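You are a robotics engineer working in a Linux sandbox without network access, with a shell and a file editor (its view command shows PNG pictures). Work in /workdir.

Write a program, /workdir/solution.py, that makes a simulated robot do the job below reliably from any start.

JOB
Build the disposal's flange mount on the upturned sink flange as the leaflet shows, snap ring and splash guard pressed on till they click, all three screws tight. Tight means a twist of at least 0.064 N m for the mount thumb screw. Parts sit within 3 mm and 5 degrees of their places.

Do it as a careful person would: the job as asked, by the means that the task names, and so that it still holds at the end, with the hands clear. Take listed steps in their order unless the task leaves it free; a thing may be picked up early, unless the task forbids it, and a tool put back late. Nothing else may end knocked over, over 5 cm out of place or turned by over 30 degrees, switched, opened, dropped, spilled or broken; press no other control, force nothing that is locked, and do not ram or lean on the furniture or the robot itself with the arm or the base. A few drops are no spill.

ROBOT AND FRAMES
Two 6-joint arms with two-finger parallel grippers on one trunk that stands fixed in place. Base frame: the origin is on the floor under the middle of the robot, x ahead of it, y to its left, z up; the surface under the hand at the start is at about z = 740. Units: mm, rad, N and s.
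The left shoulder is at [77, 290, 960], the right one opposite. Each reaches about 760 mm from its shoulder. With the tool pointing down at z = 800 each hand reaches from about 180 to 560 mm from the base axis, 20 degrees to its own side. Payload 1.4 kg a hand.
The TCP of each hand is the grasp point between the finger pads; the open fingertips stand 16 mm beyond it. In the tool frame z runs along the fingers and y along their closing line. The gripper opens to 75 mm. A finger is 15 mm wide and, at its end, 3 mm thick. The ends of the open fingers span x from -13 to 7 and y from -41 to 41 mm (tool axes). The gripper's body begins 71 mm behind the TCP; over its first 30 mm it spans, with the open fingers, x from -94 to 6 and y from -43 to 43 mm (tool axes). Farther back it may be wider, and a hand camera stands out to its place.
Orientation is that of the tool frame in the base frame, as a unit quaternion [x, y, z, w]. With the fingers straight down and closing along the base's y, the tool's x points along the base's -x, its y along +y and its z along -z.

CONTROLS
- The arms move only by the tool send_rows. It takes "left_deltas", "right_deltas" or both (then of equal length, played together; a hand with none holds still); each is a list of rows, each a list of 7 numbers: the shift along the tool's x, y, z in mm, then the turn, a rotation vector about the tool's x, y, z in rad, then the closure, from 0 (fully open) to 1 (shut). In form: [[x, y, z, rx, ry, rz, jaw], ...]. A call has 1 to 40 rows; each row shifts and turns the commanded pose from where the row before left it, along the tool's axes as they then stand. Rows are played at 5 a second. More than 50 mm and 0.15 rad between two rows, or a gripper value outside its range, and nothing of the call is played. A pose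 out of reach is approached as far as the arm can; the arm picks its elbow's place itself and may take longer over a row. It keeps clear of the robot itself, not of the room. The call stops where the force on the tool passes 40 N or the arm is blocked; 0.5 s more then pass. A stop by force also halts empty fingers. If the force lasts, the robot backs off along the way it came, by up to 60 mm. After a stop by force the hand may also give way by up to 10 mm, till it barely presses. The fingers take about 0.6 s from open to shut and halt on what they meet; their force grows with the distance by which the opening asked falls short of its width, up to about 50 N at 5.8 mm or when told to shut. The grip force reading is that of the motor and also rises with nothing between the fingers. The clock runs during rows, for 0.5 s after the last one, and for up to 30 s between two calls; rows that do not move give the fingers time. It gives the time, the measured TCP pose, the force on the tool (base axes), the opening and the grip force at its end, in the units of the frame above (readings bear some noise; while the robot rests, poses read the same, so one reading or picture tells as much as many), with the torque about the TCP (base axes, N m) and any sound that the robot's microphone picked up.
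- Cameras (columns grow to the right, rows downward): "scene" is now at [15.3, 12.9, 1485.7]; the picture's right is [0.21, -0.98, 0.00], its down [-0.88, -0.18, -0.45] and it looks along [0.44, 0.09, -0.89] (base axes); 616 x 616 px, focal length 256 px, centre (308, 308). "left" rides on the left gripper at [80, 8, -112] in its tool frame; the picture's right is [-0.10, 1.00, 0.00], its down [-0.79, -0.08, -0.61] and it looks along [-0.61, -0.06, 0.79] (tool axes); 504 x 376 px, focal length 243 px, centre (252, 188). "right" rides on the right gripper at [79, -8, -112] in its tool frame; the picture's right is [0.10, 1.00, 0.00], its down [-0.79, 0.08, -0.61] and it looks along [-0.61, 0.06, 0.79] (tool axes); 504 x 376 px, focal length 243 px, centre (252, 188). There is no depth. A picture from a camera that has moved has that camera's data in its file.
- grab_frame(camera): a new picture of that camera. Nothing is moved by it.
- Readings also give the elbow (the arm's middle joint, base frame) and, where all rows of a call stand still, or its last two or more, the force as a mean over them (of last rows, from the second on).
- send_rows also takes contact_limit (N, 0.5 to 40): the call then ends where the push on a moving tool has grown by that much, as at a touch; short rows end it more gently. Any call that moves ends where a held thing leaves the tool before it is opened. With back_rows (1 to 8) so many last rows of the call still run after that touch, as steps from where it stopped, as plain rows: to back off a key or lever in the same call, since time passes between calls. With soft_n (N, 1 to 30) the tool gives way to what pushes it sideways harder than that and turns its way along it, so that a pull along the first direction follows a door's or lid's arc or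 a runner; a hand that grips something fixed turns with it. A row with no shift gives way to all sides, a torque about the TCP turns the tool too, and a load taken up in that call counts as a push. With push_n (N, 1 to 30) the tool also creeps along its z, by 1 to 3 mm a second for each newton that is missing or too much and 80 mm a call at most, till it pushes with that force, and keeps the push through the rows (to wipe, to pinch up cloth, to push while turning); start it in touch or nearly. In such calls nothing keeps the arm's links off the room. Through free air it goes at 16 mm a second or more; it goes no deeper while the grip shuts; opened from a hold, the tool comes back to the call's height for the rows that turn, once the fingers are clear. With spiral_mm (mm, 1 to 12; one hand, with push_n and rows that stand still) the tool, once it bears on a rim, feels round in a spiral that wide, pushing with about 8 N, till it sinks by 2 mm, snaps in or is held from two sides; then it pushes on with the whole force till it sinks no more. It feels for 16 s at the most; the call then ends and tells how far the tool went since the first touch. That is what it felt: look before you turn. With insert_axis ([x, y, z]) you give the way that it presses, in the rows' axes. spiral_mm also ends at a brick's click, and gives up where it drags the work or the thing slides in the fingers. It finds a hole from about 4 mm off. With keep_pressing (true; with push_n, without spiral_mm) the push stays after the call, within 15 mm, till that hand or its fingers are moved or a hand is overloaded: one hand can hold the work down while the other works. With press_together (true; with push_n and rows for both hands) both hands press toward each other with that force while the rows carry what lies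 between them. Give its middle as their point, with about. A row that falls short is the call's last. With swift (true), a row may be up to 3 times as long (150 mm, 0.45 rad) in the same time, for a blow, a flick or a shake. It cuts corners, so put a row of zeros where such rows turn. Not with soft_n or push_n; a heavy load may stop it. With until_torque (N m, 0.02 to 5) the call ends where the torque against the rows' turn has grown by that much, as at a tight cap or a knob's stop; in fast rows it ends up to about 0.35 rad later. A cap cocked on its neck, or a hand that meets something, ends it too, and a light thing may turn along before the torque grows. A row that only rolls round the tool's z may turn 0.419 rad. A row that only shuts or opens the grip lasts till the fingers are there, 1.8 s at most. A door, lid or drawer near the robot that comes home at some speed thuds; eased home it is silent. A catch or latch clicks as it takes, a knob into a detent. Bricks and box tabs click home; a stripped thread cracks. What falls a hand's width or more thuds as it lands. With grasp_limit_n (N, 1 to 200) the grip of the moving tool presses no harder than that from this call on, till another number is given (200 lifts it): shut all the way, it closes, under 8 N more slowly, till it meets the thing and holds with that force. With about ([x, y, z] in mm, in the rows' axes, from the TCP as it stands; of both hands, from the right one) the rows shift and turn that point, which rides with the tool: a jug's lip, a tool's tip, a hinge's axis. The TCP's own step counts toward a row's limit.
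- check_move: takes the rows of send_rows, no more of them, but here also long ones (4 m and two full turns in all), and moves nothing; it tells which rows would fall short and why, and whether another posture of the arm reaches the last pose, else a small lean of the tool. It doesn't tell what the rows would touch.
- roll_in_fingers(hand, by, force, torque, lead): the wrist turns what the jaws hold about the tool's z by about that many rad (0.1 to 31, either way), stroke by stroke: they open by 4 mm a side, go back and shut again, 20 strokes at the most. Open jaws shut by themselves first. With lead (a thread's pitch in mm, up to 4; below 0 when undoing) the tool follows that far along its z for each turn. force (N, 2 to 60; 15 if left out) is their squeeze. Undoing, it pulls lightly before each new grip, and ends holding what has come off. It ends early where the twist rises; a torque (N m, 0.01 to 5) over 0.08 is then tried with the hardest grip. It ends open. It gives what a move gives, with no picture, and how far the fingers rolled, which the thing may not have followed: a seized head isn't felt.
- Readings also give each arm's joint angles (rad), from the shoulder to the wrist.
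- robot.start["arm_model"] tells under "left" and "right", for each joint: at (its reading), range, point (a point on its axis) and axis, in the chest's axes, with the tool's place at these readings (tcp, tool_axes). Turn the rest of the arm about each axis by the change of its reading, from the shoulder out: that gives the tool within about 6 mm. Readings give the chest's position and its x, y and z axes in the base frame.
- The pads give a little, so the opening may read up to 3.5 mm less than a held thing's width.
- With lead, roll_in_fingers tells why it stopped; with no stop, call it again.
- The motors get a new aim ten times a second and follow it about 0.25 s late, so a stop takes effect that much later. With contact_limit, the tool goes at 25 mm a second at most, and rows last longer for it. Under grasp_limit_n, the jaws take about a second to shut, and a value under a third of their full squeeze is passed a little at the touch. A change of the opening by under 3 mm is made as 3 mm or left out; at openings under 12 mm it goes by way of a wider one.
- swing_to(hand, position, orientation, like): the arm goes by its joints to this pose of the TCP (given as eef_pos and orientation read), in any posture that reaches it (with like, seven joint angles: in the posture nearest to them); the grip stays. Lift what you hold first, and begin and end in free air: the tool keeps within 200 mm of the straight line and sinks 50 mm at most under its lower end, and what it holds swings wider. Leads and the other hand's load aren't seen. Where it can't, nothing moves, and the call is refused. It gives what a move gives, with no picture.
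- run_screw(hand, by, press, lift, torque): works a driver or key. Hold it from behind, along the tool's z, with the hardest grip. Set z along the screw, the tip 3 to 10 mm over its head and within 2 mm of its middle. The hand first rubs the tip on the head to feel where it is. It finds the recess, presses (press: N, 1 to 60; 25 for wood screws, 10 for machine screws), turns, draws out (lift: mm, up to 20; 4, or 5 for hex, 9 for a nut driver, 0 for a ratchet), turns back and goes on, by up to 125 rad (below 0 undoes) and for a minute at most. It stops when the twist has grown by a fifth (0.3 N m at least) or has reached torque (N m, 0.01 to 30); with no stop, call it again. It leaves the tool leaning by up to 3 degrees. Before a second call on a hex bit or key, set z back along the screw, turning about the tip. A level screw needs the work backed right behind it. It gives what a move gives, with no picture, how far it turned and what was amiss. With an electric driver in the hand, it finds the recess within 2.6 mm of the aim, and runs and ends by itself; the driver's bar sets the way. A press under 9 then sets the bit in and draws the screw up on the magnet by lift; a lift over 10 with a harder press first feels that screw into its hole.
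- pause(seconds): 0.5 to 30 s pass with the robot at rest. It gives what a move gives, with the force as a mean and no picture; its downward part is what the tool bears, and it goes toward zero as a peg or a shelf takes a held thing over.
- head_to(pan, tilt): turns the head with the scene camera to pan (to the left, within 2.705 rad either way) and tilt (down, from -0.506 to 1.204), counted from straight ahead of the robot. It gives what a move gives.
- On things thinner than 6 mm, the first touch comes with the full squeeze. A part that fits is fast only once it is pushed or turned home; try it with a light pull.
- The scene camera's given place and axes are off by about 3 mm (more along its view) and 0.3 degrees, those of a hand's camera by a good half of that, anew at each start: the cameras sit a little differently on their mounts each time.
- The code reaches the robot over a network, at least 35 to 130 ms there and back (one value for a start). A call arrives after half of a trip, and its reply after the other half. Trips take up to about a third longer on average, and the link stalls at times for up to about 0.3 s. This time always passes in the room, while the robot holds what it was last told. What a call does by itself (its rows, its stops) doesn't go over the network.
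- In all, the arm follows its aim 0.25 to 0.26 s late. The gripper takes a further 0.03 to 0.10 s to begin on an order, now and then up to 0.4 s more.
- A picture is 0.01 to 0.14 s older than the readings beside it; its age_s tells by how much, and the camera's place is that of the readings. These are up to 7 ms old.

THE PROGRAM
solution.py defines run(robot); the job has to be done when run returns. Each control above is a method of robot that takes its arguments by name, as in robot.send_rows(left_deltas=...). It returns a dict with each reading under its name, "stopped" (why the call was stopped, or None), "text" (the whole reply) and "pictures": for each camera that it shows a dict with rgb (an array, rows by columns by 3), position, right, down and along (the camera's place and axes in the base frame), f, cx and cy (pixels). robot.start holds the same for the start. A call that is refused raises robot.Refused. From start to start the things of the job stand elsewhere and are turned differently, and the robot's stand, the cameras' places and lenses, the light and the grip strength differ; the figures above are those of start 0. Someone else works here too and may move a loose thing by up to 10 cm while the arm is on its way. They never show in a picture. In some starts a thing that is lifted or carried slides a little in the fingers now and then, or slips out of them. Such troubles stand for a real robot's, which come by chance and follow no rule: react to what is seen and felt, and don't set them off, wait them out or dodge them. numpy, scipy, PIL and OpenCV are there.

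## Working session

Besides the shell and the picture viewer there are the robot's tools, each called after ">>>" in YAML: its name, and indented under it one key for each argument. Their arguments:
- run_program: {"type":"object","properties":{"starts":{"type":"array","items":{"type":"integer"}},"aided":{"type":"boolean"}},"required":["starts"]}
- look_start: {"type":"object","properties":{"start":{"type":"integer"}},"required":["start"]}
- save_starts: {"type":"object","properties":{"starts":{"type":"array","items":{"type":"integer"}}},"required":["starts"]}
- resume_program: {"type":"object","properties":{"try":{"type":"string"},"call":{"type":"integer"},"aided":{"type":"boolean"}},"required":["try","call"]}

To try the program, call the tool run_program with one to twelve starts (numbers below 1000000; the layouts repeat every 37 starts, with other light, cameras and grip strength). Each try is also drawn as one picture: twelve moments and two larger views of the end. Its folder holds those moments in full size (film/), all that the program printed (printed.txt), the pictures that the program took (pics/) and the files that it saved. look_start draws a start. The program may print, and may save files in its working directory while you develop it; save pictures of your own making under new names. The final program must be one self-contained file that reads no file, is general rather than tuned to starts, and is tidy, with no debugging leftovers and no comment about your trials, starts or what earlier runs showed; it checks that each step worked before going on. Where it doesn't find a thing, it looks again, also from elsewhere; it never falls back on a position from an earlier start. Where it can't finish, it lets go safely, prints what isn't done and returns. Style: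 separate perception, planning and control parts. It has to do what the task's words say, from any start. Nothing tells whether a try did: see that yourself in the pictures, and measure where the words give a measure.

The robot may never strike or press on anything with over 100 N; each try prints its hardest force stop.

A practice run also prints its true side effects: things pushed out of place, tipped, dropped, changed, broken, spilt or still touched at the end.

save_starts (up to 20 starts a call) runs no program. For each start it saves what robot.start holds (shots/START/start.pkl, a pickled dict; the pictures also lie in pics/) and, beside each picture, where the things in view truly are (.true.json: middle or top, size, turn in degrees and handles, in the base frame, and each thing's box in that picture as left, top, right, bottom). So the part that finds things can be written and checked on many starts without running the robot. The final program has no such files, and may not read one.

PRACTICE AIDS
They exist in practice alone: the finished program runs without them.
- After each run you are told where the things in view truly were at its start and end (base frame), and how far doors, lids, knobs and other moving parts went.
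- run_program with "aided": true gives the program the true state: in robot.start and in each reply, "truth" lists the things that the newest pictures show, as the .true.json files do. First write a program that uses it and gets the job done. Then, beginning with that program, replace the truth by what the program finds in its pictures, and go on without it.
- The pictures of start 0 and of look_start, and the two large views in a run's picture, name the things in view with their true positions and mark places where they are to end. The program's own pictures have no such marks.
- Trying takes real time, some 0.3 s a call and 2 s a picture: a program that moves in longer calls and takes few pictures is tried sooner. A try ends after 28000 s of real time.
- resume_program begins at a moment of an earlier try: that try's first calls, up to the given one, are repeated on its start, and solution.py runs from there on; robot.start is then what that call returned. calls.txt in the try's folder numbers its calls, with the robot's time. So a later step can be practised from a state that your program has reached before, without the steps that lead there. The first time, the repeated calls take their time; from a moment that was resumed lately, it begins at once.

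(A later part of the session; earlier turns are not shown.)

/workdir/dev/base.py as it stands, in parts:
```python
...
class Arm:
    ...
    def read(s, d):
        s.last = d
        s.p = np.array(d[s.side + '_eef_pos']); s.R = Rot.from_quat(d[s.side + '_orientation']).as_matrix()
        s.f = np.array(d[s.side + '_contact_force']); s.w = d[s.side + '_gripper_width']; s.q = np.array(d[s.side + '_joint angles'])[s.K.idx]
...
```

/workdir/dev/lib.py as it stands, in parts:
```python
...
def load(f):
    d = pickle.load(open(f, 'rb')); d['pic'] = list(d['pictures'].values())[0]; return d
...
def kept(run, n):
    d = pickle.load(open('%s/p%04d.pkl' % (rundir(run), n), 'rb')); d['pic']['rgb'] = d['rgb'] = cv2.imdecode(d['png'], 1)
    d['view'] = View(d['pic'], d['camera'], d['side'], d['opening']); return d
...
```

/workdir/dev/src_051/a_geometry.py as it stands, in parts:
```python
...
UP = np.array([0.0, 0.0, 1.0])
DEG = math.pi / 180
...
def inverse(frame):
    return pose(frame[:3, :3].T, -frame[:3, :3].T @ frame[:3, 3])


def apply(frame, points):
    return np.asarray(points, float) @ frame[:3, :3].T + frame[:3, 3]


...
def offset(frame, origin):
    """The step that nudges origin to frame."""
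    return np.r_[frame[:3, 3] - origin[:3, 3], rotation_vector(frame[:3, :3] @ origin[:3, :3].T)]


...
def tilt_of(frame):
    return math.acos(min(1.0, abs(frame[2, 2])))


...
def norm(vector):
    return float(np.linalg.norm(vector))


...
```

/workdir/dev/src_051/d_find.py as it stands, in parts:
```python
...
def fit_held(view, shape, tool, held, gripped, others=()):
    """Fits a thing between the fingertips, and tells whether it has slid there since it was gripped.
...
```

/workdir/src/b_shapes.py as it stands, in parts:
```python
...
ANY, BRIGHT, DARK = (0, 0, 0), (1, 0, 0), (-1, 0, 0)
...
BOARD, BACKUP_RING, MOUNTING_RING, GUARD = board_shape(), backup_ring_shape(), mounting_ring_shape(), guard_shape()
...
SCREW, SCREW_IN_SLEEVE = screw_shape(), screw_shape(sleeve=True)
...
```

```bash
cd /workdir && awk '($1>=470 && $1<=525) || ($1>=613 && $1<=720)' runs/052_start120/out.txt | grep -v -E 'track|lugs' | cut -c1-190
```

```text
 470       settle 3 miss [-0.14  1.23  1.53] f [0.8 1.3 0.6] sag [-0.11  2.97 -7.53  3.43 -0.92  0.8 ]
 472       held thumb screw open 18.0 sup 0.76 slid [-1.62 -0.11  0.24 -0.12 -1.89  0.  ] TRUE (46 -27 61 y134 t5)
 472    over [1.3 -0.5 61.3 | yaw 0.1 tilt -0.1,0.9] f [1.1 0.2 0.4]
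 474       settle 0 miss [1.03 0.64 2.  ] f [-0.5  0.1  0.7] sag [ 0.23  1.62  1.15 -1.75 -1.63 -1.29]
 476       settle 1 miss [-0.76 -0.25 -1.27] f [0.9 0.5 1.7] sag [-0.53  3.58 -4.68  2.24 -2.58 -1.41]
 478       settle 2 miss [-0.27  0.26  0.12] f [ 0.2 -0.4  0.4] sag [-0.59  4.51 -6.24  3.32 -1.9  -0.5 ]
 480       held thumb screw open 18.0 sup 0.67 slid [-1.13 -0.59  0.11  0.87 -1.36 -0.  ] TRUE (46 -28 59 y134 t4)
 480    over [0.7 1.1 59.6 | yaw 0.3 tilt 0.8,-0.4] f [ 0.8  0.3 -0.5]
 483       slid: free fit taken 0.68 0.85
 483       held thumb screw open 18.0 sup 0.85 slid [-4.49  0.08 -0.59  0.02 -7.2   0.1 ] TRUE (45 -27 55 y134 t5)
 483    over [2.5 -3.4 57.1 | yaw -0.2 tilt -0.5,5.6] f [1.5 1.  6.1]
 486       settle 0 miss [-2.12 -1.64 -2.72] f [ 0.3 -0.4 -0.1] sag [ -1.6    8.05 -22.37   9.25  -3.3   -2.32]
 488       settle 1 miss [-0.11  0.36 -2.48] f [3.9 2.3 1.6] sag [ -1.3    1.06 -13.22   4.91  -1.78  -1.81]
 490       settle 2 miss [-0.76  0.03 -1.48] f [ 0.3  0.3 -1.6] sag [-2.08 -1.84 -9.73  2.7  -2.83 -2.92]
 492       settle 3 miss [ 0.64 -1.   -2.48] f [ 2.3  2.  -0.4] sag [ -0.82  -0.51 -15.63   7.07  -1.31  -0.64]
 494       held thumb screw open 18.0 sup 0.82 slid [-0.23  0.12 -0.29 -0.54 -0.24  0.  ] TRUE (51 -30 55 y134 t1)
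 494    over [-0.9 3.5 55.9 | yaw 0.3 tilt -0.8,0.3] f [ 3.1  1.1 -0.1]
 497       held thumb screw open 18.0 sup 0.84 slid [-0.2   0.06 -0.3  -0.4  -0.18  0.  ] TRUE (51 -31 55 y134 t1)
 497    over [-0.8 3.3 55.8 | yaw -0.1 tilt 0.3,0.3] f [-1.6 -1.   1.9]
 498 TROUBLE the right hand cannot reach [405.  31. 867.] settle
 499    goal 330.0 0.4141050110590263
 504       held thumb screw open 18.0 sup 0.83 slid [-0.09  0.09 -0.03 -0.13 -0.03  0.  ] TRUE (48 -29 85 y-136 t2)
 504       board sup 0.93 merit 0.90 [408.6 87.4 740.2 | yaw -65.3 tilt 0.0,-0.1] TRUE (421 85 740 y-65 t0)
 506       settle 0 miss [2.03 1.26 4.82] f [-0.8 -1.2  0.8] sag [ 0.61  1.52 -4.63  0.02 -0.84 -0.17]
 508       settle 1 miss [0.77 1.2  1.21] f [ 0.3  0.  -0.2] sag [ 0.55  3.97 -6.99  3.36 -0.58  0.06]
 510       settle 2 miss [-1.44  0.5   0.06] f [ 1.5  1.9 -0.5] sag [ 0.04  4.33 -7.4   2.79  0.4   0.46]
 512       settle 3 miss [0.05 1.42 0.32] f [ 0.2 -0.2 -0.3] sag [-0.32  5.39 -8.85  4.92  0.95  0.96]
 513       sway [-0.2 -0.8 -1.8]
 515       held thumb screw open 18.0 sup 0.88 slid [-0.08  0.21 -0.04 -0.38  0.04  0.  ] TRUE (47 -29 58 y-136 t1)
 515    over [0.1 -0.3 58.3 | yaw -0.2 tilt -0.3,-0.1] f [0.9 0.4 0.5]
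 518       held thumb screw open 18.0 sup 0.89 slid [ 0.34 -0.05 -0.08 -0.19  0.43  0.  ] TRUE (48 -29 47 y-136 t0)
 518    over [-0.3 1.1 47.6 | yaw 0.7 tilt 0.0,-0.6] f [ 1.2 -0.2  1.3]
 518    attempts 1
 523       board sup 0.93 merit 0.93 [408.2 87.3 740.3 | yaw -65.4 tilt 0.1,-0.1] TRUE (421 85 740 y-65 t0)
 523       mounted thumb screw sup 0.80 share 0.89 [49.0 -28.8 46.0 | yaw -30.6 tilt -1.4,-1.5] TRUE (48 -29 47 y-136 t0)
 523 CHECKPOINT tighten screw 1 t=728
 523    lug 210.0 turn 0.0
 523    ring to go 0.0
 523    strokes left 0 27
 613       mounted thumb screw sup 0.64 share 0.90 [44.3 -37.5 42.9 | yaw -40.4 tilt 0.3,0.7] TRUE (44 -37 41 y-140 t0)
 613 CHECKPOINT put in screw 2 t=952
 613    pull [0. 0. 0.]
 613    lug 90.0 turn 80.0
 613    ring to go 80.0
 618       board sup 0.94 merit 0.77 [407.5 87.6 739.5 | yaw -64.0 tilt -0.1,0.1] TRUE (421 85 740 y-65 t0)
 620       settle 0 miss [-0.66  1.94  0.05] f [-0.3  0.5  1.2] sag [ 2.12  4.96 -8.18  2.67  0.49  3.11]
 622       settle 1 miss [-0.3   0.08  0.06] f [ 0.  -0.4  0.8] sag [ 1.57  4.94 -8.02  2.07 -0.69  2.57]
 627    pushed: short 9.2 lead 8.4 fingers 177.2 [-1.  -0.8 -0.3]
 630    pushed: short 0.9 lead 15.7 fingers -174.8 [-0.5 -1.2  0.1]
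 634       board sup 0.96 merit 0.77 [408.5 86.6 739.9 | yaw -64.1 tilt -0.0,0.3] TRUE (421 85 740 y-65 t0)
 634    ring to go 11.3
 640       board sup 0.96 merit 0.77 [408.4 86.6 739.8 | yaw -64.0 tilt -0.1,0.2] TRUE (421 85 740 y-65 t0)
 642       settle 0 miss [-0.39  0.45  0.53] f [-1.4  0.5  0.1] sag [ 1.23  3.09 -3.84  1.49  4.39  7.16]
 645    pushed: short 8.5 lead 8.4 fingers -172.4 [-0.4 -2.3  0. ]
 648    pushed: short -2.2 lead 15.1 fingers -162.8 [ 0.6 -2.  -1. ]
 652       board sup 0.95 merit 0.76 [408.8 86.5 740.1 | yaw -64.2 tilt -0.1,0.3] TRUE (421 85 740 y-65 t0)
 652    ring to go -1.3
 659       found thumb screw sup 0.94 merit 0.94 [382.7 -288.3 748.3 | yaw 0.0 tilt -0.8,-0.2] TRUE (473 63 782 y-123 t0) (394 -289 748 y-87 t0) (444 -286 748 y-87 t0)
 659    plan right 0.1 [-0.0 0.4 52.2 | yaw -90.0 tilt -0.0,9.9] turned False
 664       refit thumb screw sup 0.92 first 0.92 share 1.00 [383.4 -287.8 749.0 | yaw 0.0 tilt -0.1,1.0] TRUE (473 63 782 y-123 t0) (394 -289 748 y-87 t0) (444 -286 748 y-87 t0)
 667       refit thumb screw sup 0.90 first 0.90 share 1.00 [383.3 -287.5 749.6 | yaw 0.0 tilt -0.2,1.4] TRUE (473 63 782 y-123 t0) (394 -289 748 y-87 t0) (444 -286 748 y-87 t0)
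 669       settle 0 miss [-2.46  1.23 -0.81] f [-1.  -0.1  0.1] sag [-2.8   1.44 -5.3  -0.97  0.39 -6.13]
 671       settle 1 miss [-0.18 -0.24  0.06] f [0.3 0.  0.7] sag [-2.03  1.53 -5.34 -1.22  1.25 -5.76]
 673       refit thumb screw sup 0.87 first 0.87 share 1.00 [383.1 -287.9 748.6 | yaw 0.0 tilt -0.1,1.5] TRUE (473 63 782 y-123 t0) (394 -289 748 y-87 t0) (444 -286 748 y-87 t0)
 673    before grip miss [-0.1  -0.17 -1.  ]
 674    gripped 18.6
 678       held thumb screw open 18.6 sup 0.79 slid [-0.71 -0.19 -0.57  0.15 -0.54  0.  ] TRUE (42 38 41 y-58 t0)
 678    goal 255.0 0.0
 683       held thumb screw open 18.3 sup 0.80 slid [-2.68 -0.15 -0.21 -0.12 -3.17  0.  ] TRUE (42 38 41 y-58 t0) (11 -55 84 y94 t1)
 683       board sup 0.89 merit 0.88 [409.5 87.6 740.3 | yaw -65.3 tilt -0.2,-0.1] TRUE (421 85 740 y-65 t0)
 685       settle 0 miss [-1.35 -0.83  1.87] f [0.  0.1 1.2] sag [-1.1   4.02 -1.71 -4.32 -1.1  -0.96]
 687       settle 1 miss [1.04 0.28 0.23] f [0.4 0.  0.4] sag [ 0.76  4.58 -2.44 -2.5   1.98 -0.08]
 689       settle 2 miss [-0.64 -1.38 -2.51] f [-1.3 -1.8 -1. ] sag [ 1.13  4.79 -6.24 -0.28  1.94 -1.01]
 691       settle 3 miss [0.1 0.4 1. ] f [0.3 0.2 0. ] sag [ 0.95  7.51 -9.83  2.52  1.84 -1.08]
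 693       held thumb screw open 18.3 sup 0.71 slid [ 0.31 -0.26 -0.66 -0.2   0.5  -0.  ] TRUE (42 38 41 y-58 t0) (10 -53 59 y95 t0)
 693    over [-0.2 2.7 60.8 | yaw 0.3 tilt -0.4,-3.4] f [1.  0.1 0.5]
 695       settle 0 miss [0.15 0.83 0.12] f [ 0.1 -0.7  0.3] sag [ 1.21  1.94  0.53 -4.1   4.22 -0.09]
 697       settle 1 miss [-0.38 -1.09  0.23] f [0.  0.4 0.2] sag [-0.08  5.31 -5.05 -1.22  0.53 -0.24]
 699       settle 2 miss [-0.26  0.14 -0.89] f [ 0.8 -0.7  0.8] sag [ 0.17  5.36 -6.36  0.18  1.69  0.36]
 701       held thumb screw open 18.3 sup 0.77 slid [ 0.1  -0.36 -1.16  0.49  0.44  0.  ] TRUE (42 38 41 y-58 t0) (10 -52 57 y95 t3)
 701    over [0.4 0.2 59.0 | yaw -0.4 tilt 0.5,-0.1] f [ 0.  -0.2  0.3]
 704       held thumb screw open 18.3 sup 0.68 slid [-0.19 -0.34 -0.46  0.29 -0.14  0.  ] TRUE (42 38 41 y-58 t0) (10 -52 55 y96 t3)
 704    over [0.4 0.1 56.2 | yaw 0.2 tilt -0.1,0.6] f [1.2 1.3 6.6]
 707       settle 0 miss [ 0.73 -0.59  1.84] f [ 0.1 -0.3 -0.6] sag [ 0.05  5.97 -1.7  -5.32 -2.3  -1.25]
 709       settle 1 miss [0.97 0.28 0.11] f [-0.3 -0.3  0.3] sag [ 1.02  6.12 -1.84 -3.89 -0.94  0.3 ]
 711       settle 2 miss [-1.46  0.22 -0.78] f [ 0.8 -0.2 -1.1] sag [ 0.22  6.79 -4.07 -2.68 -0.81 -0.01]
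 713       settle 3 miss [-0.3   0.4  -0.86] f [0.4 1.  0.7] sag [ 0.56  5.   -2.06 -3.81  0.87  0.66]
 715       held thumb screw open 18.3 sup 0.79 slid [ 2.73 -0.38 -1.02  0.39  3.46  0.  ] TRUE (42 38 41 y-58 t0) (10 -53 57 y96 t2)
 715    over [0.8 3.6 58.5 | yaw -0.1 tilt 0.1,-3.7] f [ 0.1 -0.3  0.1]
 717       settle 0 miss [ 0.4  -0.66 -1.51] f [-0.1 -1.4  0.3] sag [  1.4    9.48 -14.83   7.78  -0.45  -2.15]
 719       settle 1 miss [-0.42  0.78  1.7 ] f [ 0.4 -0.1 -0.1] sag [  1.93   9.81 -12.5    5.57   2.85   0.2 ]
```

```bash
cd /workdir && awk '($1>=720 && $1<=1172)' runs/052_start120/out.txt | grep -E 'held|over|TROUBLE|slid|goal|plan' | sed 's/ *held thumb screw//; s/TRUE (42 38 41 y-58 t0)//' | cut -c1-150 | awk '/open/{h=$0; next} /over/{print h, "|", $3,$4,$5,$9,$10,$11,$12,$13,$14,$15; next} {print}' | cut -c1-170
```

```text
 725 open 18.3 sup 0.81 slid [ 1.81 -0.19 -0.78  0.32  2.42  0.  ]  (12 -51 58 y97 t5) | [-1.8 -1.3 59.5 tilt -0.0,0.7] f [0.6 0.5 0.1] 
 735 open 18.3 sup 0.80 slid [ 0.22  0.02 -0.12 -0.03  0.42  0.  ]  (10 -52 58 y99 t5) | [0.9 -1.4 59.2 tilt -0.2,1.8] f [ 0.1 -0.4 0.4]
 741 open 18.3 sup 0.75 slid [ 0.65  0.06 -0.11 -0.11  0.94  0.  ]  (11 -52 59 y100 t4) | [-0.3 0.6 59.9 tilt -0.1,-0.5] f [ 0.7 -0.2 0.1]
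 744 open 18.3 sup 0.77 slid [ 0.31  0.06 -0.2  -0.14  0.5   0.  ]  (11 -52 55 y100 t4) | [0.1 -0.6 56.0 tilt -0.2,0.6] f [0.1 0.4 5.5] 
 755 open 18.3 sup 0.80 slid [ 0.36  0.    0.02 -0.05  0.51 -0.  ]  (10 -52 59 y100 t4) | [0.6 -0.3 59.3 tilt -0.1,-0.3] f [ 0.6 0.1 -0.4]
 758 open 18.3 sup 0.76 slid [ 0.1  -0.    0.01 -0.01  0.19  0.  ]  (9 -53 55 y99 t4) | [1.9 -0.2 55.7 tilt -0.2,0.6] f [0.7 0.3 6.2] 
 764 open 18.3 sup 0.74 slid [ 0.15 -0.02 -0.01  0.07  0.21 -0.  ]  (10 -54 58 y100 t4) | [0.3 1.7 58.6 tilt -0.1,-0.0] f [-0.4 0.3 0.1] 
 767 open 18.3 sup 0.78 slid [ 0.1   0.03  0.09 -0.04  0.19  0.  ]  (10 -54 55 y100 t4) | [-0.2 1.1 55.5 tilt -0.1,0.1] f [1.2 0.6 7. ]
 774 open 18.3 sup 0.80 slid [-0.22 -0.08  0.17  0.19 -0.19 -0.  ]  (12 -53 60 y100 t4) | [-1.9 -0.2 60.1 tilt 0.2,0.2] f [0.9 0.3 0.1] 
 777 open 18.3 sup 0.78 slid [-0.07 -0.02  0.02  0.1  -0.05 -0.  ]  (13 -53 55 y100 t4) | [-2.5 0.5 55.8 tilt 0.2,-0.3] f [-0.6 -0.5 2.6] 
 782 open 18.0 sup 0.82 slid [-0.11  0.05  0.12  0.26 -0.1  -0.  ]  (9 -52 58 y99 t4) | [0.8 -0.6 59.1 tilt 0.4,0.0] f [0.7 0.6 0.3] 
 785 open 18.0 sup 0.78 slid [-0.25 -0.02  0.14  0.26 -0.26 -0.  ]  (9 -53 55 y100 t4) | [1.0 -0.6 55.6 tilt 0.2,0.4] f [0.9 1.8 6. ]
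 794 open 18.0 sup 0.80 slid [ 0.   -0.04  0.02  0.04  0.03 -0.  ]  (9 -54 59 y100 t3) | [1.2 1.8 59.8 tilt 0.1,-0.4] f [ 0.3 -0.1 -0.3]
 802 open 18.0 sup 0.80 slid [ 0.06  0.01  0.07  0.03  0.11 -0.  ]  (11 -54 59 y100 t4) | [-0.6 1.0 59.8 tilt -0.1,-0.3] f [-0.7 -0.2 0.7] 
 805 open 18.0 sup 0.80 slid [ 0.06  0.04  0.04 -0.05  0.11  0.  ]  (10 -53 55 y100 t4) | [0.5 0.6 55.6 tilt 0.0,-0.0] f [0.6 1.2 6.1] 
 812 open 18.0 sup 0.78 slid [-0.22 -0.03  0.11 -0.01 -0.22 -0.  ]  (11 -52 58 y100 t4) | [-0.9 -1.3 58.7 tilt -0.0,0.0] f [ 0.4 -0.2 0.4]
 815 open 18.0 sup 0.78 slid [-0.27 -0.05  0.09 -0.05 -0.29  0.  ]  (11 -52 55 y100 t4) | [-0.5 -0.9 55.8 tilt 0.0,0.2] f [ 0. -1.1 4.3]
 826 open 18.0 sup 0.80 slid [ 0.14 -0.04  0.07  0.04  0.22 -0.  ]  (10 -53 59 y100 t4) | [0.5 -0.1 59.7 tilt -0.4,0.2] f [-0.2 0.8 0.5] 
 829 open 18.0 sup 0.76 slid [ 0.01 -0.04  0.06  0.2   0.05 -0.  ]  (10 -53 55 y100 t4) | [1.4 -0.0 55.5 tilt -0.0,0.5] f [0.6 0.9 6.6] 
 838 open 18.0 sup 0.73 slid [ 0.07  0.1  -0.   -0.29  0.1   0.  ]  (12 -53 57 y100 t4) | [-1.5 0.2 58.1 tilt -0.2,-0.1] f [ 0.5 0.5 -0.8]
 841 open 18.0 sup 0.73 slid [-0.16  0.1  -0.02 -0.31 -0.18  0.  ]  (11 -52 55 y100 t4) | [-1.1 -1.0 55.8 tilt -0.0,0.6] f [0.5 1.3 5.4] 
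 846 open 18.0 sup 0.76 slid [ 0.    0.02  0.14  0.11  0.05 -0.  ]  (10 -53 59 y100 t4) | [0.6 -0.1 59.4 tilt 0.5,-0.0] f [ 0.1 -1. 0.3]
 849 open 18.0 sup 0.81 slid [ 0.08 -0.1   0.11  0.15  0.13 -0.  ]  (10 -52 55 y101 t4) | [0.4 -1.2 55.6 tilt -0.1,0.1] f [1.4 0.6 6.6] 
 860 open 18.0 sup 0.77 slid [-0.35  0.13  0.2   0.24 -0.43 -0.  ]  (10 -57 56 y100 t3) | [0.1 4.3 56.2 tilt 0.3,0.1] f [-0.6 -0.7 0.1] 
 870 open 18.0 sup 0.77 slid [ 0.15  0.    0.19  0.08  0.16 -0.  ]  (10 -56 60 y101 t3) | [-0.2 3.1 60.5 tilt -0.3,-0.7] f [-0.2 0.3 0.4] 
 874 open 18.0 sup 0.83 slid [-0.2   0.01  0.34  0.53 -0.27 -0.  ]  (11 -55 59 y100 t4) | [-0.3 1.3 59.5 tilt 0.2,0.5] f [ 1.2 -1.1 0.2]
 877 open 18.0 sup 0.82 slid [-0.15 -0.03  0.18  0.44 -0.24 -0.  ]  (11 -55 55 y101 t4) | [0.1 1.6 55.4 tilt 0.2,0.1] f [0.8 1.8 4.8] 
 878 TROUBLE the thumb screw would not go on put_on
 879    goal 239.99999999999997 0.0
 894 open 18.0 sup 0.81 slid [-0.09  0.07  0.03 -0.17 -0.13  0.  ]  (11 -52 60 y85 t4) | [-0.0 -1.2 60.6 tilt -0.3,0.5] f [0.4 0.6 0.1] 
 898 open 18.0 sup 0.78 slid [-0.   -0.    0.04 -0.16 -0.01  0.  ]  (11 -54 60 y85 t4) | [-0.5 0.1 60.2 tilt 0.0,0.1] f [-1.6 -0.7 0.3] 
 901 open 18.0 sup 0.79 slid [-0.35 -0.01  0.07 -0.02 -0.43 -0.  ]  (11 -52 55 y85 t4) | [0.3 -1.1 55.9 tilt 0.0,0.6] f [2. 2. 6.1] 
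 912 open 18.0 sup 0.81 slid [ 0.08  0.04 -0.06 -0.1   0.08  0.  ]  (10 -53 60 y85 t4) | [1.5 0.1 60.6 tilt -0.4,0.3] f [0.2 0. 0.2] 
 922 open 18.0 sup 0.77 slid [-0.8   0.08  0.04 -0.03 -0.92 -0.  ]  (11 -54 59 y85 t3) | [-0.8 -0.8 60.2 tilt -0.2,0.8] f [ 0. -0.3 -0.4]
 932 open 18.0 sup 0.84 slid [ 0.16 -0.04 -0.01  0.15  0.17 -0.  ]  (10 -53 59 y85 t3) | [-0.3 0.6 60.1 tilt -0.1,-0.8] f [-0.7 0.3 -0.2] 
 935 open 18.0 sup 0.82 slid [ 0.18  0.04 -0.02 -0.07  0.21  0.  ]  (11 -54 55 y85 t4) | [-0.7 -0.1 55.7 tilt -0.0,0.2] f [1.5 0.5 3.8] 
 947 open 18.0 sup 0.78 slid [-0.01 -0.03  0.1   0.17 -0.03 -0.  ]  (9 -54 57 y85 t4) | [0.7 0.7 57.4 tilt 0.3,0.1] f [-0.8 -2.2 -0.5] 
 950 open 18.0 sup 0.83 slid [-0.28 -0.01 -0.01  0.07 -0.35  0.  ]  (9 -54 55 y86 t4) | [1.4 0.6 55.7 tilt -0.1,0.6] f [0.5 0.6 5.4] 
 961 open 18.0 sup 0.82 slid [ 0.27 -0.07 -0.01  0.09  0.32 -0.  ]  (9 -54 60 y85 t3) | [1.1 1.1 60.4 tilt -0.1,-0.3] f [ 0.8 -0.4 0.1]
 964 open 18.0 sup 0.81 slid [ 0.   -0.03  0.04  0.14  0.   -0.  ]  (9 -54 55 y85 t3) | [1.3 1.4 55.7 tilt 0.1,0.1] f [ 0.2 -0.7 5.3]
 969 open 18.0 sup 0.71 slid [-1.51  0.13 -0.12 -0.23 -1.75 -0.  ]  (12 -54 57 y85 t3) | [-2.1 -1.4 57.9 tilt 0.0,1.3] f [0.3 0.4 0.1] 
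 973 open 18.0 sup 0.81 slid [ 0.12 -0.05 -0.02 -0.    0.15  0.  ]  (11 -55 59 y85 t2) | [-1.4 1.5 59.6 tilt 0.2,-1.5] f [ 1. -0.1 -0.5]
 977 open 18.0 sup 0.82 slid [ 0.21  0.    0.04 -0.08  0.28  0.  ]  (12 -54 59 y85 t4) | [-1.9 0.4 59.2 tilt -0.1,-0.0] f [0.2 1.6 0.8] 
 980 open 18.0 sup 0.80 slid [ 0.23  0.08  0.01 -0.24  0.3   0.  ]  (12 -53 55 y85 t4) | [-0.9 -0.3 55.8 tilt -0.4,0.0] f [-2. -0.9 4.8] 
 991 open 18.0 sup 0.81 slid [ 0.17 -0.05  0.   -0.08  0.23  0.  ]  (11 -52 58 y85 t4) | [-0.1 -0.2 58.4 tilt 0.0,-0.2] f [ 0.1 0.1 -0.2]
 994 open 18.0 sup 0.80 slid [ 0.04 -0.14  0.04  0.18  0.07 -0.  ]  (11 -52 55 y85 t4) | [0.2 -0.7 55.6 tilt 0.2,0.1] f [1.8 1. 7.4] 
1005 open 18.0 sup 0.83 slid [-0.04  0.08 -0.06 -0.05 -0.07  0.  ]  (10 -54 59 y85 t4) | [-0.4 1.2 59.6 tilt 0.1,0.1] f [-0.2 1. 1.4] 
1008 open 18.0 sup 0.83 slid [-0.19  0.08 -0.   -0.05 -0.24  0.  ]  (10 -54 55 y85 t4) | [0.6 1.3 55.5 tilt -0.1,0.4] f [1.4 1.3 7.6] 
1019 open 18.0 sup 0.80 slid [ 0.14 -0.03  0.13  0.    0.17  0.  ]  (13 -52 59 y85 t4) | [-1.6 -1.3 59.9 tilt -0.4,-0.0] f [ 0. 0.3 -0.3]
1022 open 18.0 sup 0.74 slid [-0.09 -0.02  0.05 -0.03 -0.12  0.  ]  (12 -53 55 y85 t4) | [-1.2 -1.4 56.0 tilt -0.2,0.5] f [0.7 0.7 7.1] 
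1033 open 18.0 sup 0.79 slid [ 0.05 -0.07  0.1   0.24  0.1  -0.  ]  (9 -53 60 y85 t4) | [1.8 0.2 60.4 tilt 0.3,0.1] f [-1.2 -1.8 -0.5] 
1043 open 18.0 sup 0.80 slid [-0.25  0.04  0.09  0.09 -0.26  0.  ]  (10 -53 60 y85 t4) | [-0.2 -0.5 60.8 tilt 0.0,0.5] f [0. 0. 0.8] 
1049 open 18.0 sup 0.78 slid [-0.   -0.07  0.05  0.26  0.   -0.  ]  (10 -54 58 y85 t3) | [0.8 0.7 58.8 tilt 0.1,-0.3] f [-1. -0.9 0.1] 
1052 open 18.0 sup 0.82 slid [-0.03  0.04  0.14  0.22  0.   -0.  ]  (10 -53 55 y85 t3) | [1.8 0.8 55.5 tilt 0.0,-0.1] f [1.6 1.2 6.7] 
1063 open 18.0 sup 0.84 slid [-0.18  0.02  0.01 -0.19 -0.2   0.  ]  (14 -54 56 y86 t3) | [-3.2 -0.1 57.0 tilt 0.1,-0.2] f [-0.1 -0.3 0.6] 
1071 open 18.0 sup 0.78 slid [ 0.15 -0.11  0.1   0.04  0.21 -0.  ]  (12 -55 60 y85 t3) | [-1.9 1.1 60.1 tilt 0.3,-0.2] f [-0.1 0.4 0.1] 
1074 open 18.0 sup 0.80 slid [-0.12 -0.02  0.14 -0.09 -0.11  0.  ]  (11 -55 55 y85 t4) | [-1.4 0.8 55.5 tilt -0.0,0.2] f [1.8 0.9 6. ]
1085 open 18.0 sup 0.79 slid [ 0.14 -0.04 -0.03  0.01  0.16 -0.  ]  (11 -52 58 y85 t3) | [0.3 -0.5 58.7 tilt 0.0,-0.5] f [ 0.4 -0.3 0.7]
1088 open 18.0 sup 0.79 slid [ 0.11 -0.04  0.16  0.09  0.18 -0.  ]  (10 -52 55 y85 t4) | [1.1 -1.1 55.5 tilt -0.1,-0.1] f [2.3 0.6 6.4] 
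1097 open 18.0 sup 0.79 slid [-0.01  0.04 -0.03 -0.21  0.03  0.  ]  (12 -54 60 y85 t4) | [-1.5 0.8 60.3 tilt -0.5,-0.0] f [0.5 0. 1.4] 
1100 open 18.0 sup 0.81 slid [-0.16  0.07  0.01 -0.07 -0.16  0.  ]  (12 -55 55 y85 t4) | [-1.5 1.4 55.6 tilt 0.1,0.2] f [ 0.7 -0.1 6.2]
1101 TROUBLE the thumb screw would not go on put_on
1130    plan right 0.1 [-0.0 0.4 52.2 | yaw -90.0 tilt -0.0,9.9] turned False
1151    goal 255.0 0.0
1164 open 18.0 sup 0.81 slid [-0.35 -0.59 -0.81  0.05 -0.32  0.  ] TRUE (10 -54 60 y101 t2) | [-0.2 0.6 60.1 tilt 0.3,-0.1] f [0. 0.1 0.1] 
1167 open 18.0 sup 0.81 slid [ 0.49 -0.59 -0.89  0.11  0.73  0.  ] TRUE (10 -55 48 y101 t3) | [0.7 1.9 48.8 tilt 0.2,-1.4] f [-0.1 0.9 0. ]
```

```bash
cd /workdir && python3 dev/vm.py 4 c 052_start120 683 693 701 704 715 800 900 1000 && cp m.png m1.png && python3 dev/vm.py 3 f 052_start120 331 701 1165
```

```text
(no output)
```

View /workdir/m1.png

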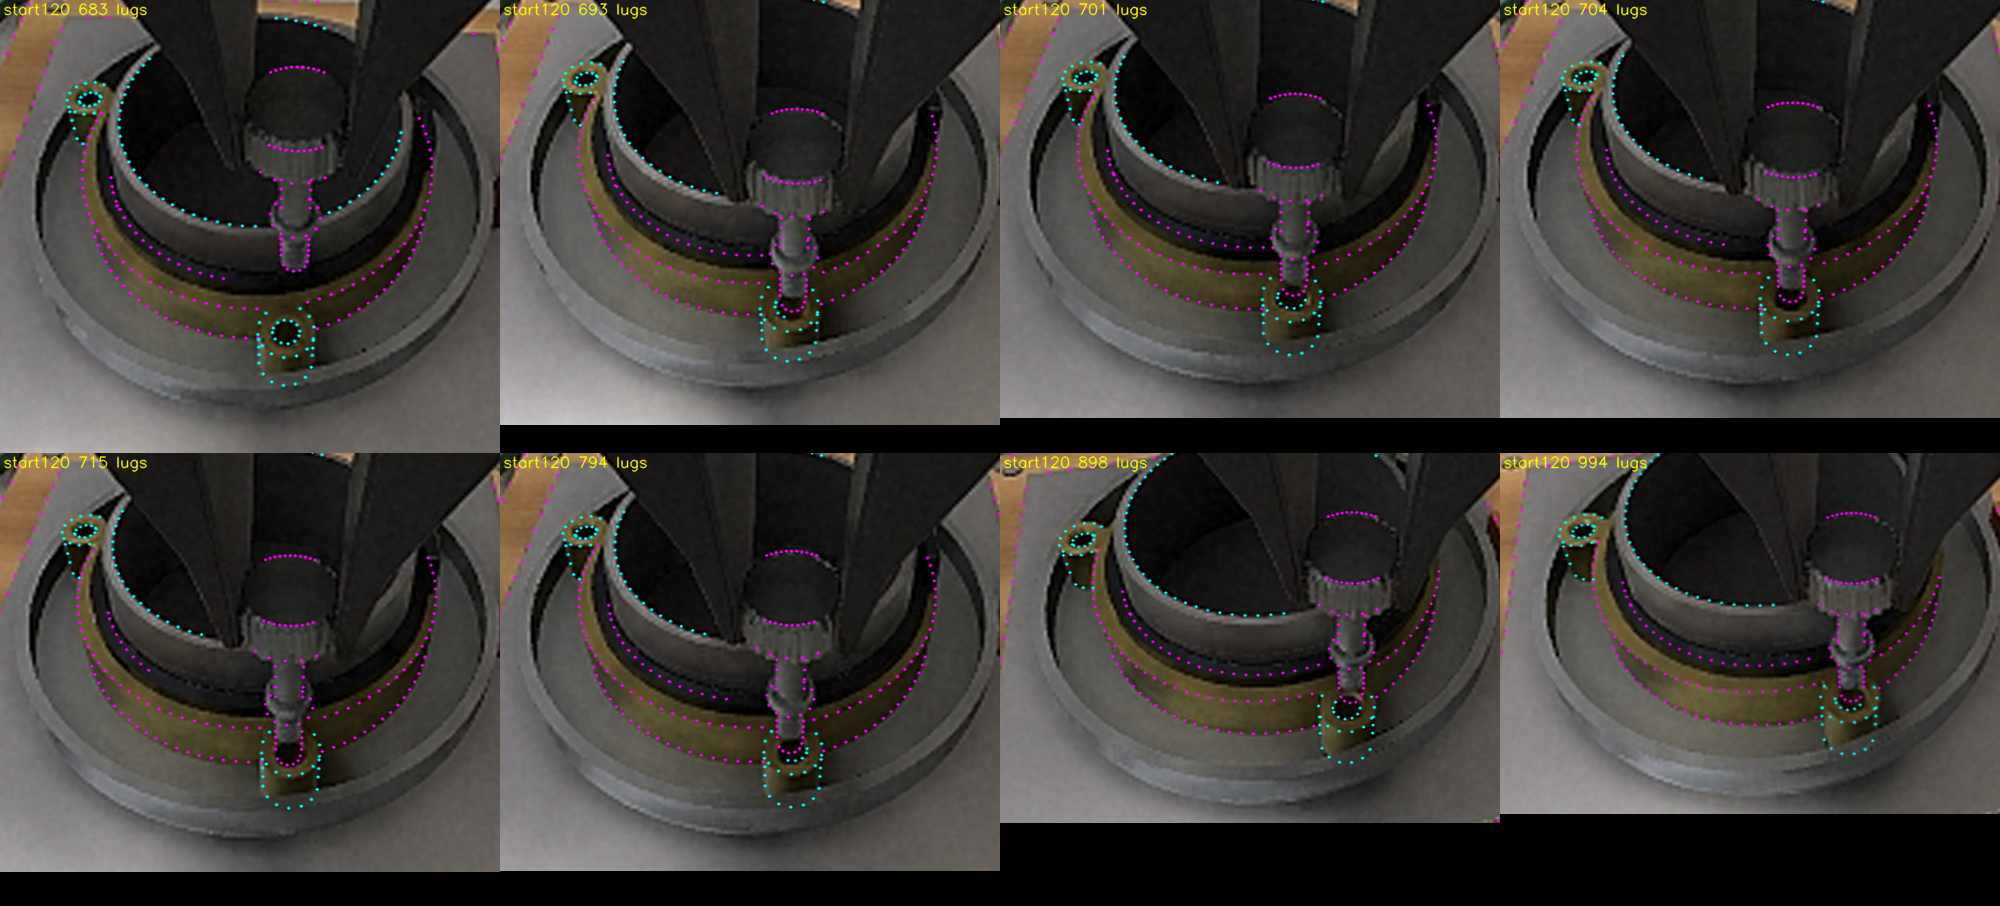

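```bash
cd /workdir && grep -l "screws.pkl" dev/*.py; cat $(grep -l "screws.pkl','wb'" dev/*.py | head -1); ls runs | sed 's/_.*//' | sort -u | tr '\n' ' '; du -sh runs; df -h /workdir | tail -1
```

```text
dev/t15.py
dev/t21.py
dev/t22.py
"""collect held screw views"""
exec(open('/workdir/dev/lib.py').read())
import re
cases=[]
for run in sorted(sum((glob.glob('runs/%s_start*'%r) for r in sys.argv[1:]),[])):
    run=run.split('/')[1]; S=shown(run); held={n:i[0] for n,t,i in S if t=='held'}; boards={n:i[0][1] for n,t,i in S if t in('board','track')}; lugs={n:i[0][1] for n,t,i in S if t=='lugs'}
    k=0
    for l in open('runs/%s/out.txt'%run):
        if 'gripped' in l: k+=1; first=None
        m=re.search(r'(\d+) +held (.*) open (\S+) sup (\S+) slid \[(.*?)\]',l)
        if not m: continue
        n=int(m[1]); shape,frame=held[n]
        if shape is not SCREW: continue
        d=kept(run,n); f=truth(d,'flange')
        v=np.array(m[5].split(),float); h=inverse(d['tool'])@frame; g=pose(rotation(-v[3:]/57)@h[:3,:3],h[:3,3]-v[:3])
        if first is None: first=g
        true=None; tilt=None
        if f and n in boards:
            ts=[t for t in truth(d,'screw')]; rel=apply(inverse(boards[n])@frame,(0,0,25.5)); B=true_frame(f[0]); B=B@turn(z=round(wrap(yaw_of(boards[n])-yaw_of(B))/(math.pi/2))*math.pi/2)
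            ts.sort(key=lambda t:norm(apply(inverse(B),t['centre'])-rel))
            if ts: true=apply(inverse(B),ts[0]['centre']); tilt=ts[0]['tilt']
        cases.append(dict(run=run,k=k,n=n,held=h,gripped=first,board=boards.get(n),ring=lugs.get(n),true=true,tilt=tilt,sup=float(m[4])))
pickle.dump(cases,open('dev/screws.pkl','wb')); print(len(cases))
002 004 005 006 007 008 009 010 011 012 013 014 015 016 017 018 019 020 021 022 023 024 025 026 027 028 029 030 031 032 033 034 035 036 037 038 039 040 041 042 043 044 045 046 047 048 049 050 051 052 11G	runs
/dev/vda        252G   12G   70G  15% /
```

```bash
cd /workdir && python3 dev/t21.py 047 048 050 051 052 && cat > dev/t23.py <<'EOF'
"""replays the held screw fits with variants of the screw's model"""
exec(open('/workdir/dev/lib.py').read())
from multiprocessing import Pool
cases=pickle.load(open('dev/screws.pkl','rb')); groups={}
for c in cases: groups.setdefault((c['run'],c['k']),[]).append(c)
base=SCREW.rows.copy(); posts=list(SCREW.posts)
def variant(v):
    SCREW.rows=base.copy(); SCREW.posts=list(posts); r=SCREW.rows; tip=r[:,2]==0; collar=r[:,2]==17
    if 'B' in v: r[tip,9:12]=BRIGHT
    if 'C' in v: r[tip,9:12]=(0.9,-0.45,0)
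    if 'k' in v: SCREW.rows=np.vstack([r,r[collar]])
    if 'N' in v: SCREW.rows=SCREW.rows[SCREW.rows[:,2]!=0]
VARS=sys.argv[1:]
def one(g):
    g=g[:14]; D=[kept(c['run'],c['n']) for c in g]; out={}
    for v in VARS:
        variant(v); gripped=held=g[0]['gripped']; out[v]=[]
        for c,d in zip(g,D):
            fit,slid=fit_held(d['view'],SCREW,d['tool'],held,gripped,[(BOARD,c['board'])] if c['board'] is not None else [])
            if fit.support>0.45: held=inverse(d['tool'])@fit.frame; gripped=held if slid else gripped
            if c['true'] is None or c['board'] is None: continue
            rel=inverse(c['board'])@d['tool']@held; e=apply(rel,(0,0,25.5))-c['true']
            if norm(e)<12: out[v].append([norm(e[:2]),tilt_of(rel)/DEG-c['tilt'],e[2],fit.support,slid,offset(held,g[0]['gripped'])[4]/DEG,c['n'],rel[2,3]])
    return g[0]['run'],out
with Pool(2) as p: R=p.map(one,list(groups.values()))
pickle.dump(R,open('/tmp/R.pkl','wb'))
for v in VARS:
    a=np.array(sum((o[v] for _,o in R),[])); h=a[(a[:,7]>55)&(a[:,7]<66)]
    jit=np.concatenate([np.diff([x[5] for x in o[v] if x[7]>56.5]) for _,o in R])
    print('%-4s n %d hover %d: xy rms %.2f p95 %.2f | tilt rms %.2f p95 %.2f >2.5: %d | z sd %.2f | sup %.2f slid %d | jitter %.2f'%(v,len(a),len(h),np.sqrt((h[:,0]**2).mean()),np.percentile(h[:,0],95),np.sqrt((h[:,1]**2).mean()),np.percentile(abs(h[:,1]),95),(abs(h[:,1])>2.5).sum(),h[:,2].std(),a[:,3].mean(),a[:,4].sum(),np.sqrt((jit**2).mean())))
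EOF
time python3 dev/t23.py 0 B C N Bk
```

```text
873
Still running in the background as job /tmp/bash_jobs.1000/50fccea44528 (pid 14303).
```

```bash
cat /tmp/bash_jobs.1000/50fccea44528/stdout /tmp/bash_jobs.1000/50fccea44528/stderr
```

```text
873
0    n 646 hover 327: xy rms 2.15 p95 3.66 | tilt rms 1.97 p95 4.26 >2.5: 32 | z sd 0.76 | sup 0.76 slid 3 | jitter 1.48
B    n 646 hover 322: xy rms 1.95 p95 3.20 | tilt rms 1.46 p95 2.54 >2.5: 17 | z sd 0.73 | sup 0.75 slid 4 | jitter 1.39
C    n 646 hover 324: xy rms 2.03 p95 3.29 | tilt rms 1.51 p95 2.73 >2.5: 20 | z sd 0.74 | sup 0.75 slid 3 | jitter 0.84
N    n 646 hover 324: xy rms 2.29 p95 3.83 | tilt rms 1.53 p95 3.58 >2.5: 23 | z sd 0.77 | sup 0.77 slid 4 | jitter 1.50
Bk   n 646 hover 323: xy rms 1.91 p95 3.14 | tilt rms 1.32 p95 2.26 >2.5: 12 | z sd 0.71 | sup 0.74 slid 5 | jitter 0.70

real	12m48.118s
user	23m55.069s
sys	0m4.299s
```

```bash
cd /workdir && cat > /tmp/a.py <<'EOF'
exec(open('/workdir/dev/lib.py').read())
cases=pickle.load(open('dev/screws.pkl','rb')); G={}
for c in cases:
    if c['true'] is None or c['board'] is None or c['ring'] is None: continue
    d=pickle.load(open('runs/%s/p%04d.pkl'%(c['run'],c['n']),'rb')); F=d['tool']@c['held']; rel=inverse(c['board'])@F
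    if not 56.5<rel[2,3]<66: continue
    e=apply(rel,(0,0,25.5))-c['true']
    if norm(e)>12: continue
    R=(inverse(c['board'])@d['tool'])[:3,:3]; x=R[:,0]*[1,1,0]; x/=norm(x); y=np.cross(UP,x)
    ring=(inverse(c['board'])@c['ring'])[:3,3]
    G.setdefault((c['run'],c['k']),[]).append([e@x,e@y,e[2],c['tilt'],ring@x,ring@y])
v=np.array([np.mean(g[:1],0) for g in G.values()]); print(len(v),v.mean(0),v.std(0))
for run in sorted({k[0] for k in G}): print(run,*[np.round(g[0][:4],1) for k,g in G.items() if k[0]==run],[len(g) for k,g in G.items() if k[0]==run])
EOF
python3 /tmp/a.py
```

```text
154 [ 1.57  0.15  0.64  1.88  0.31 -0.03] [1.09 0.55 0.93 2.18 0.57 0.55]
047_start16 [ 1.3 -0.7  1.2  2. ] [1.4 0.4 1.4 1. ] [ 1.7 -0.   1.2  1. ] [1, 1, 1]
047_start17 [ 1.4 -0.2  1.7  2. ] [1.1 0.9 2.  1. ] [1.4 0.3 1.2 2. ] [2, 1, 1]
047_start19 [0.9 0.4 1.1 1. ] [1.5 0.3 1.3 2. ] [1.6 0.5 1.3 2. ] [1, 1, 1]
047_start21 [ 0.7 -0.   0.4  1. ] [1.8 0.3 1.3 2. ] [ 1.4  1.3 -0.6  1. ] [1, 1, 1]
047_start22 [2.4 2.1 8.6 3. ] [3]
047_start23 [2.6 0.2 0.7 3. ] [ 3.7 -0.2  0.9  3. ] [ 2.2 -0.   0.7  3. ] [2, 2, 2]
047_start24 [1.6 1.3 0.4 2. ] [1.5 1.3 0.9 3. ] [1.5 0.6 0.4 3. ] [1, 1, 2]
047_start25 [ 3.1 -0.7  1.2  1. ] [ 1.7 -0.3  0.6  2. ] [1.7 0.  0.9 2. ] [1, 1, 1]
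047_start26 [1.4 1.1 1.4 2. ] [1.4 0.4 0.8 2. ] [1.5 0.6 0.1 2. ] [1, 1, 4]
047_start27 [ 3.2 -0.1  1.1  1. ] [ 2.2 -0.4  0.3  2. ] [ 0.6 -0.3  0.6  1. ] [5, 3, 2]
047_start28 [ 2.1 -0.1  0.1  1. ] [ 1.9 -0.3 -0.3  2. ] [ 1.2 -0.2  0.2  3. ] [2, 2, 2]
048_start0 [ 1.  -0.6  0.2  1. ] [ 2.4 -0.1  0.6  2. ] [1.9 0.1 0.6 2. ] [1, 2, 3]
048_start16 [ 1.8 -0.7  1.2  2. ] [ 1.  -0.7  0.7  0. ] [ 1.9 -0.3  1.1  1. ] [1, 4, 1]
048_start22 [1.4 0.4 0.8 0. ] [ 1.4 -0.   0.6  1. ] [ 0.8 -0.5 -0.2  1. ] [3, 8, 3]
048_start29 [ 1.3 -0.4  0.8  2. ] [ 1.  -0.  -0.4  2. ] [1.7 0.1 0.6 0. ] [1, 1, 2]
048_start30 [ 1.4  0.1 -0.   2. ] [1.8 0.4 0.1 2. ] [1, 2]
048_start32 [2.3 0.9 0.2 2. ] [ 1.2 -0.1  0.9  2. ] [ 2.  -1.1  0.4  2. ] [2, 1, 1]
048_start34 [1.7 0.8 0.  2. ] [ 1.6 -0.2  1.8  2. ] [ 1.9 -0.7 -0.2  2. ] [2, 3, 1]
048_start35 [2.9 0.5 1.1 1. ] [3.2 0.8 1.3 1. ] [1.9 0.2 0.9 2. ] [4, 1, 1]
048_start36 [1.  0.5 1.5 4. ] [1.8 0.1 1.2 3. ] [2.1 0.7 0.1 3. ] [2, 3, 2]
050_start16 [ 1.7 -0.6  1.4  2. ] [ 1.2  0.1 -0.4  1. ] [ 1.  -0.9  0.4  1. ] [1, 1, 1]
050_start21 [-9.   0.6  1.3 27. ] [1.  1.2 0.1 1. ] [2.  1.  1.1 1. ] [10, 1, 3]
050_start28 [2.1 0.6 0.8 2. ] [1.9 0.  0.9 2. ] [1.2 0.3 1.  3. ] [1, 1, 4]
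050_start30 [1.1 0.7 0.6 3. ] [1.2 0.2 0.1 1. ] [ 1.3 -0.3 -0.8  1. ] [2, 1, 1]
050_start33 [1.6 0.6 1.2 1. ] [ 1.3 -0.6  0.8  1. ] [0.8 0.4 1.2 2. ] [2, 1, 1]
050_start35 [3.2 0.6 1.7 2. ] [3.4 0.8 1.  2. ] [1.  0.2 0.6 0. ] [1, 2, 3]
050_start7 [ 2.  -0.1  1.   2. ] [2.1 0.1 1.6 2. ] [ 1.4 -0.1  0.8  1. ] [1, 1, 2]
050_start8 [ 0.6 -0.4 -0.8  2. ] [1.6 0.6 0.8 2. ] [1.3 0.4 0.2 1. ] [2, 2, 2]
051_start100 [2.1 0.5 0.7 1. ] [1.  0.6 1.  2. ] [ 1.2  0.1 -0.2  2. ] [2, 1, 2]
051_start101 [2.2 0.9 1.  1. ] [ 2.4 -0.5  0.7  2. ] [2.2 0.3 1.4 2. ] [12, 3, 8]
051_start102 [ 1.   0.2 -0.1  2. ] [1.2 0.1 0.4 3. ] [ 0.9 -0.4 -0.2  3. ] [2, 1, 2]
051_start103 [ 1.7  0.2 -0.1  2. ] [ 2.5 -0.5  1.   0. ] [ 1.9 -0.4  0.8  0. ] [1, 2, 2]
051_start104 [ 1.4 -0.8  0.2  0. ] [2.1 0.5 1.  2. ] [1.8 0.3 1.1 2. ] [1, 1, 5]
051_start105 [ 0.2 -0.2 -1.3  2. ] [1.3 0.1 0.6 1. ] [ 1.3 -0.1  0.2  2. ] [1, 1, 2]
051_start106 [ 1.1 -0.5 -0.   2. ] [ 2.3 -0.2  1.2  2. ] [ 1.1  0.2 -0.4  2. ] [2, 2, 1]
051_start107 [1.9 0.2 0.3 1. ] [ 0.8 -0.3  0.   2. ] [ 0.  -0.3  0.2  1. ] [2, 1, 2]
051_start108 [1.6 0.1 0.1 2. ] [1.1 0.2 0.9 1. ] [1.2 0.3 1.5 1. ] [2, 1, 1]
051_start109 [ 2.3 -0.9  0.2  3. ] [ 3.  -1.   0.9  2. ] [2.  0.1 0.9 2. ] [2, 1, 1]
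051_start110 [2.2 0.2 1.  1. ] [ 1.5 -1.1  0.8  1. ] [ 2.1 -0.2  0.1  2. ] [1, 1, 1]
051_start111 [ 0.4  0.2 -1.3  0. ] [1.7 0.5 0.4 3. ] [ 2.3 -0.1  0.6  3. ] [1, 2, 3]
052_start112 [ 2.1 -0.8  0.1  3. ] [ 1.8 -0.5 -0.7  1. ] [ 1.6 -0.  -0.7  2. ] [2, 2, 1]
052_start113 [1.2 0.6 0.7 2. ] [ 1.8 -0.1  0.8  2. ] [1.6 0.6 1.3 2. ] [2, 1, 2]
052_start114 [ 1.9 -0.7  0.9  1. ] [1.8 0.2 1.3 2. ] [1.4 1.  1.5 1. ] [1, 1, 8]
052_start115 [1.6 0.7 0.3 2. ] [1.7 1.1 1.  2. ] [1.5 0.8 1.2 2. ] [2, 2, 1]
052_start116 [1.6 0.1 1.  1. ] [ 1.5 -0.1  1.2  0. ] [1.7 0.7 2.7 1. ] [4, 1, 2]
052_start117 [ 1.9  0.6 -0.1  2. ] [ 0.8 -0.1 -0.7  2. ] [2.  0.2 0.4 2. ] [2, 2, 1]
052_start118 [1.  0.3 0.3 2. ] [ 0.4  0.5 -0.1  1. ] [1.3 0.1 0.7 1. ] [1, 2, 1]
052_start119 [ 0.4  0.3 -0.9  2. ] [ 2.9 -0.3  0.5  2. ] [2.3 1.2 0.4 2. ] [3, 1, 1]
052_start120 [2.6 1.  0.7 4. ] [3.4 1.  1.2 0. ] [ 1.8  1.1 -0.4  2. ] [1.8 0.1 0.1 1. ] [19, 38, 1, 1]
052_start121 [1.1 0.8 0.8 3. ] [1.3 0.5 0.7 2. ] [1.5 0.3 0.3 2. ] [2, 4, 2]
052_start122 [ 2.4 -0.3  1.3  1. ] [ 2.8 -0.3  0.6  2. ] [1.5 0.6 1.2 1. ] [1, 1, 4]
052_start146 [ 1.2 -0.4 -0.6  2. ] [ 0.3 -0.1 -1.5  2. ] [-0.1  0.2 -0.5  2. ] [1, 3, 1]
```

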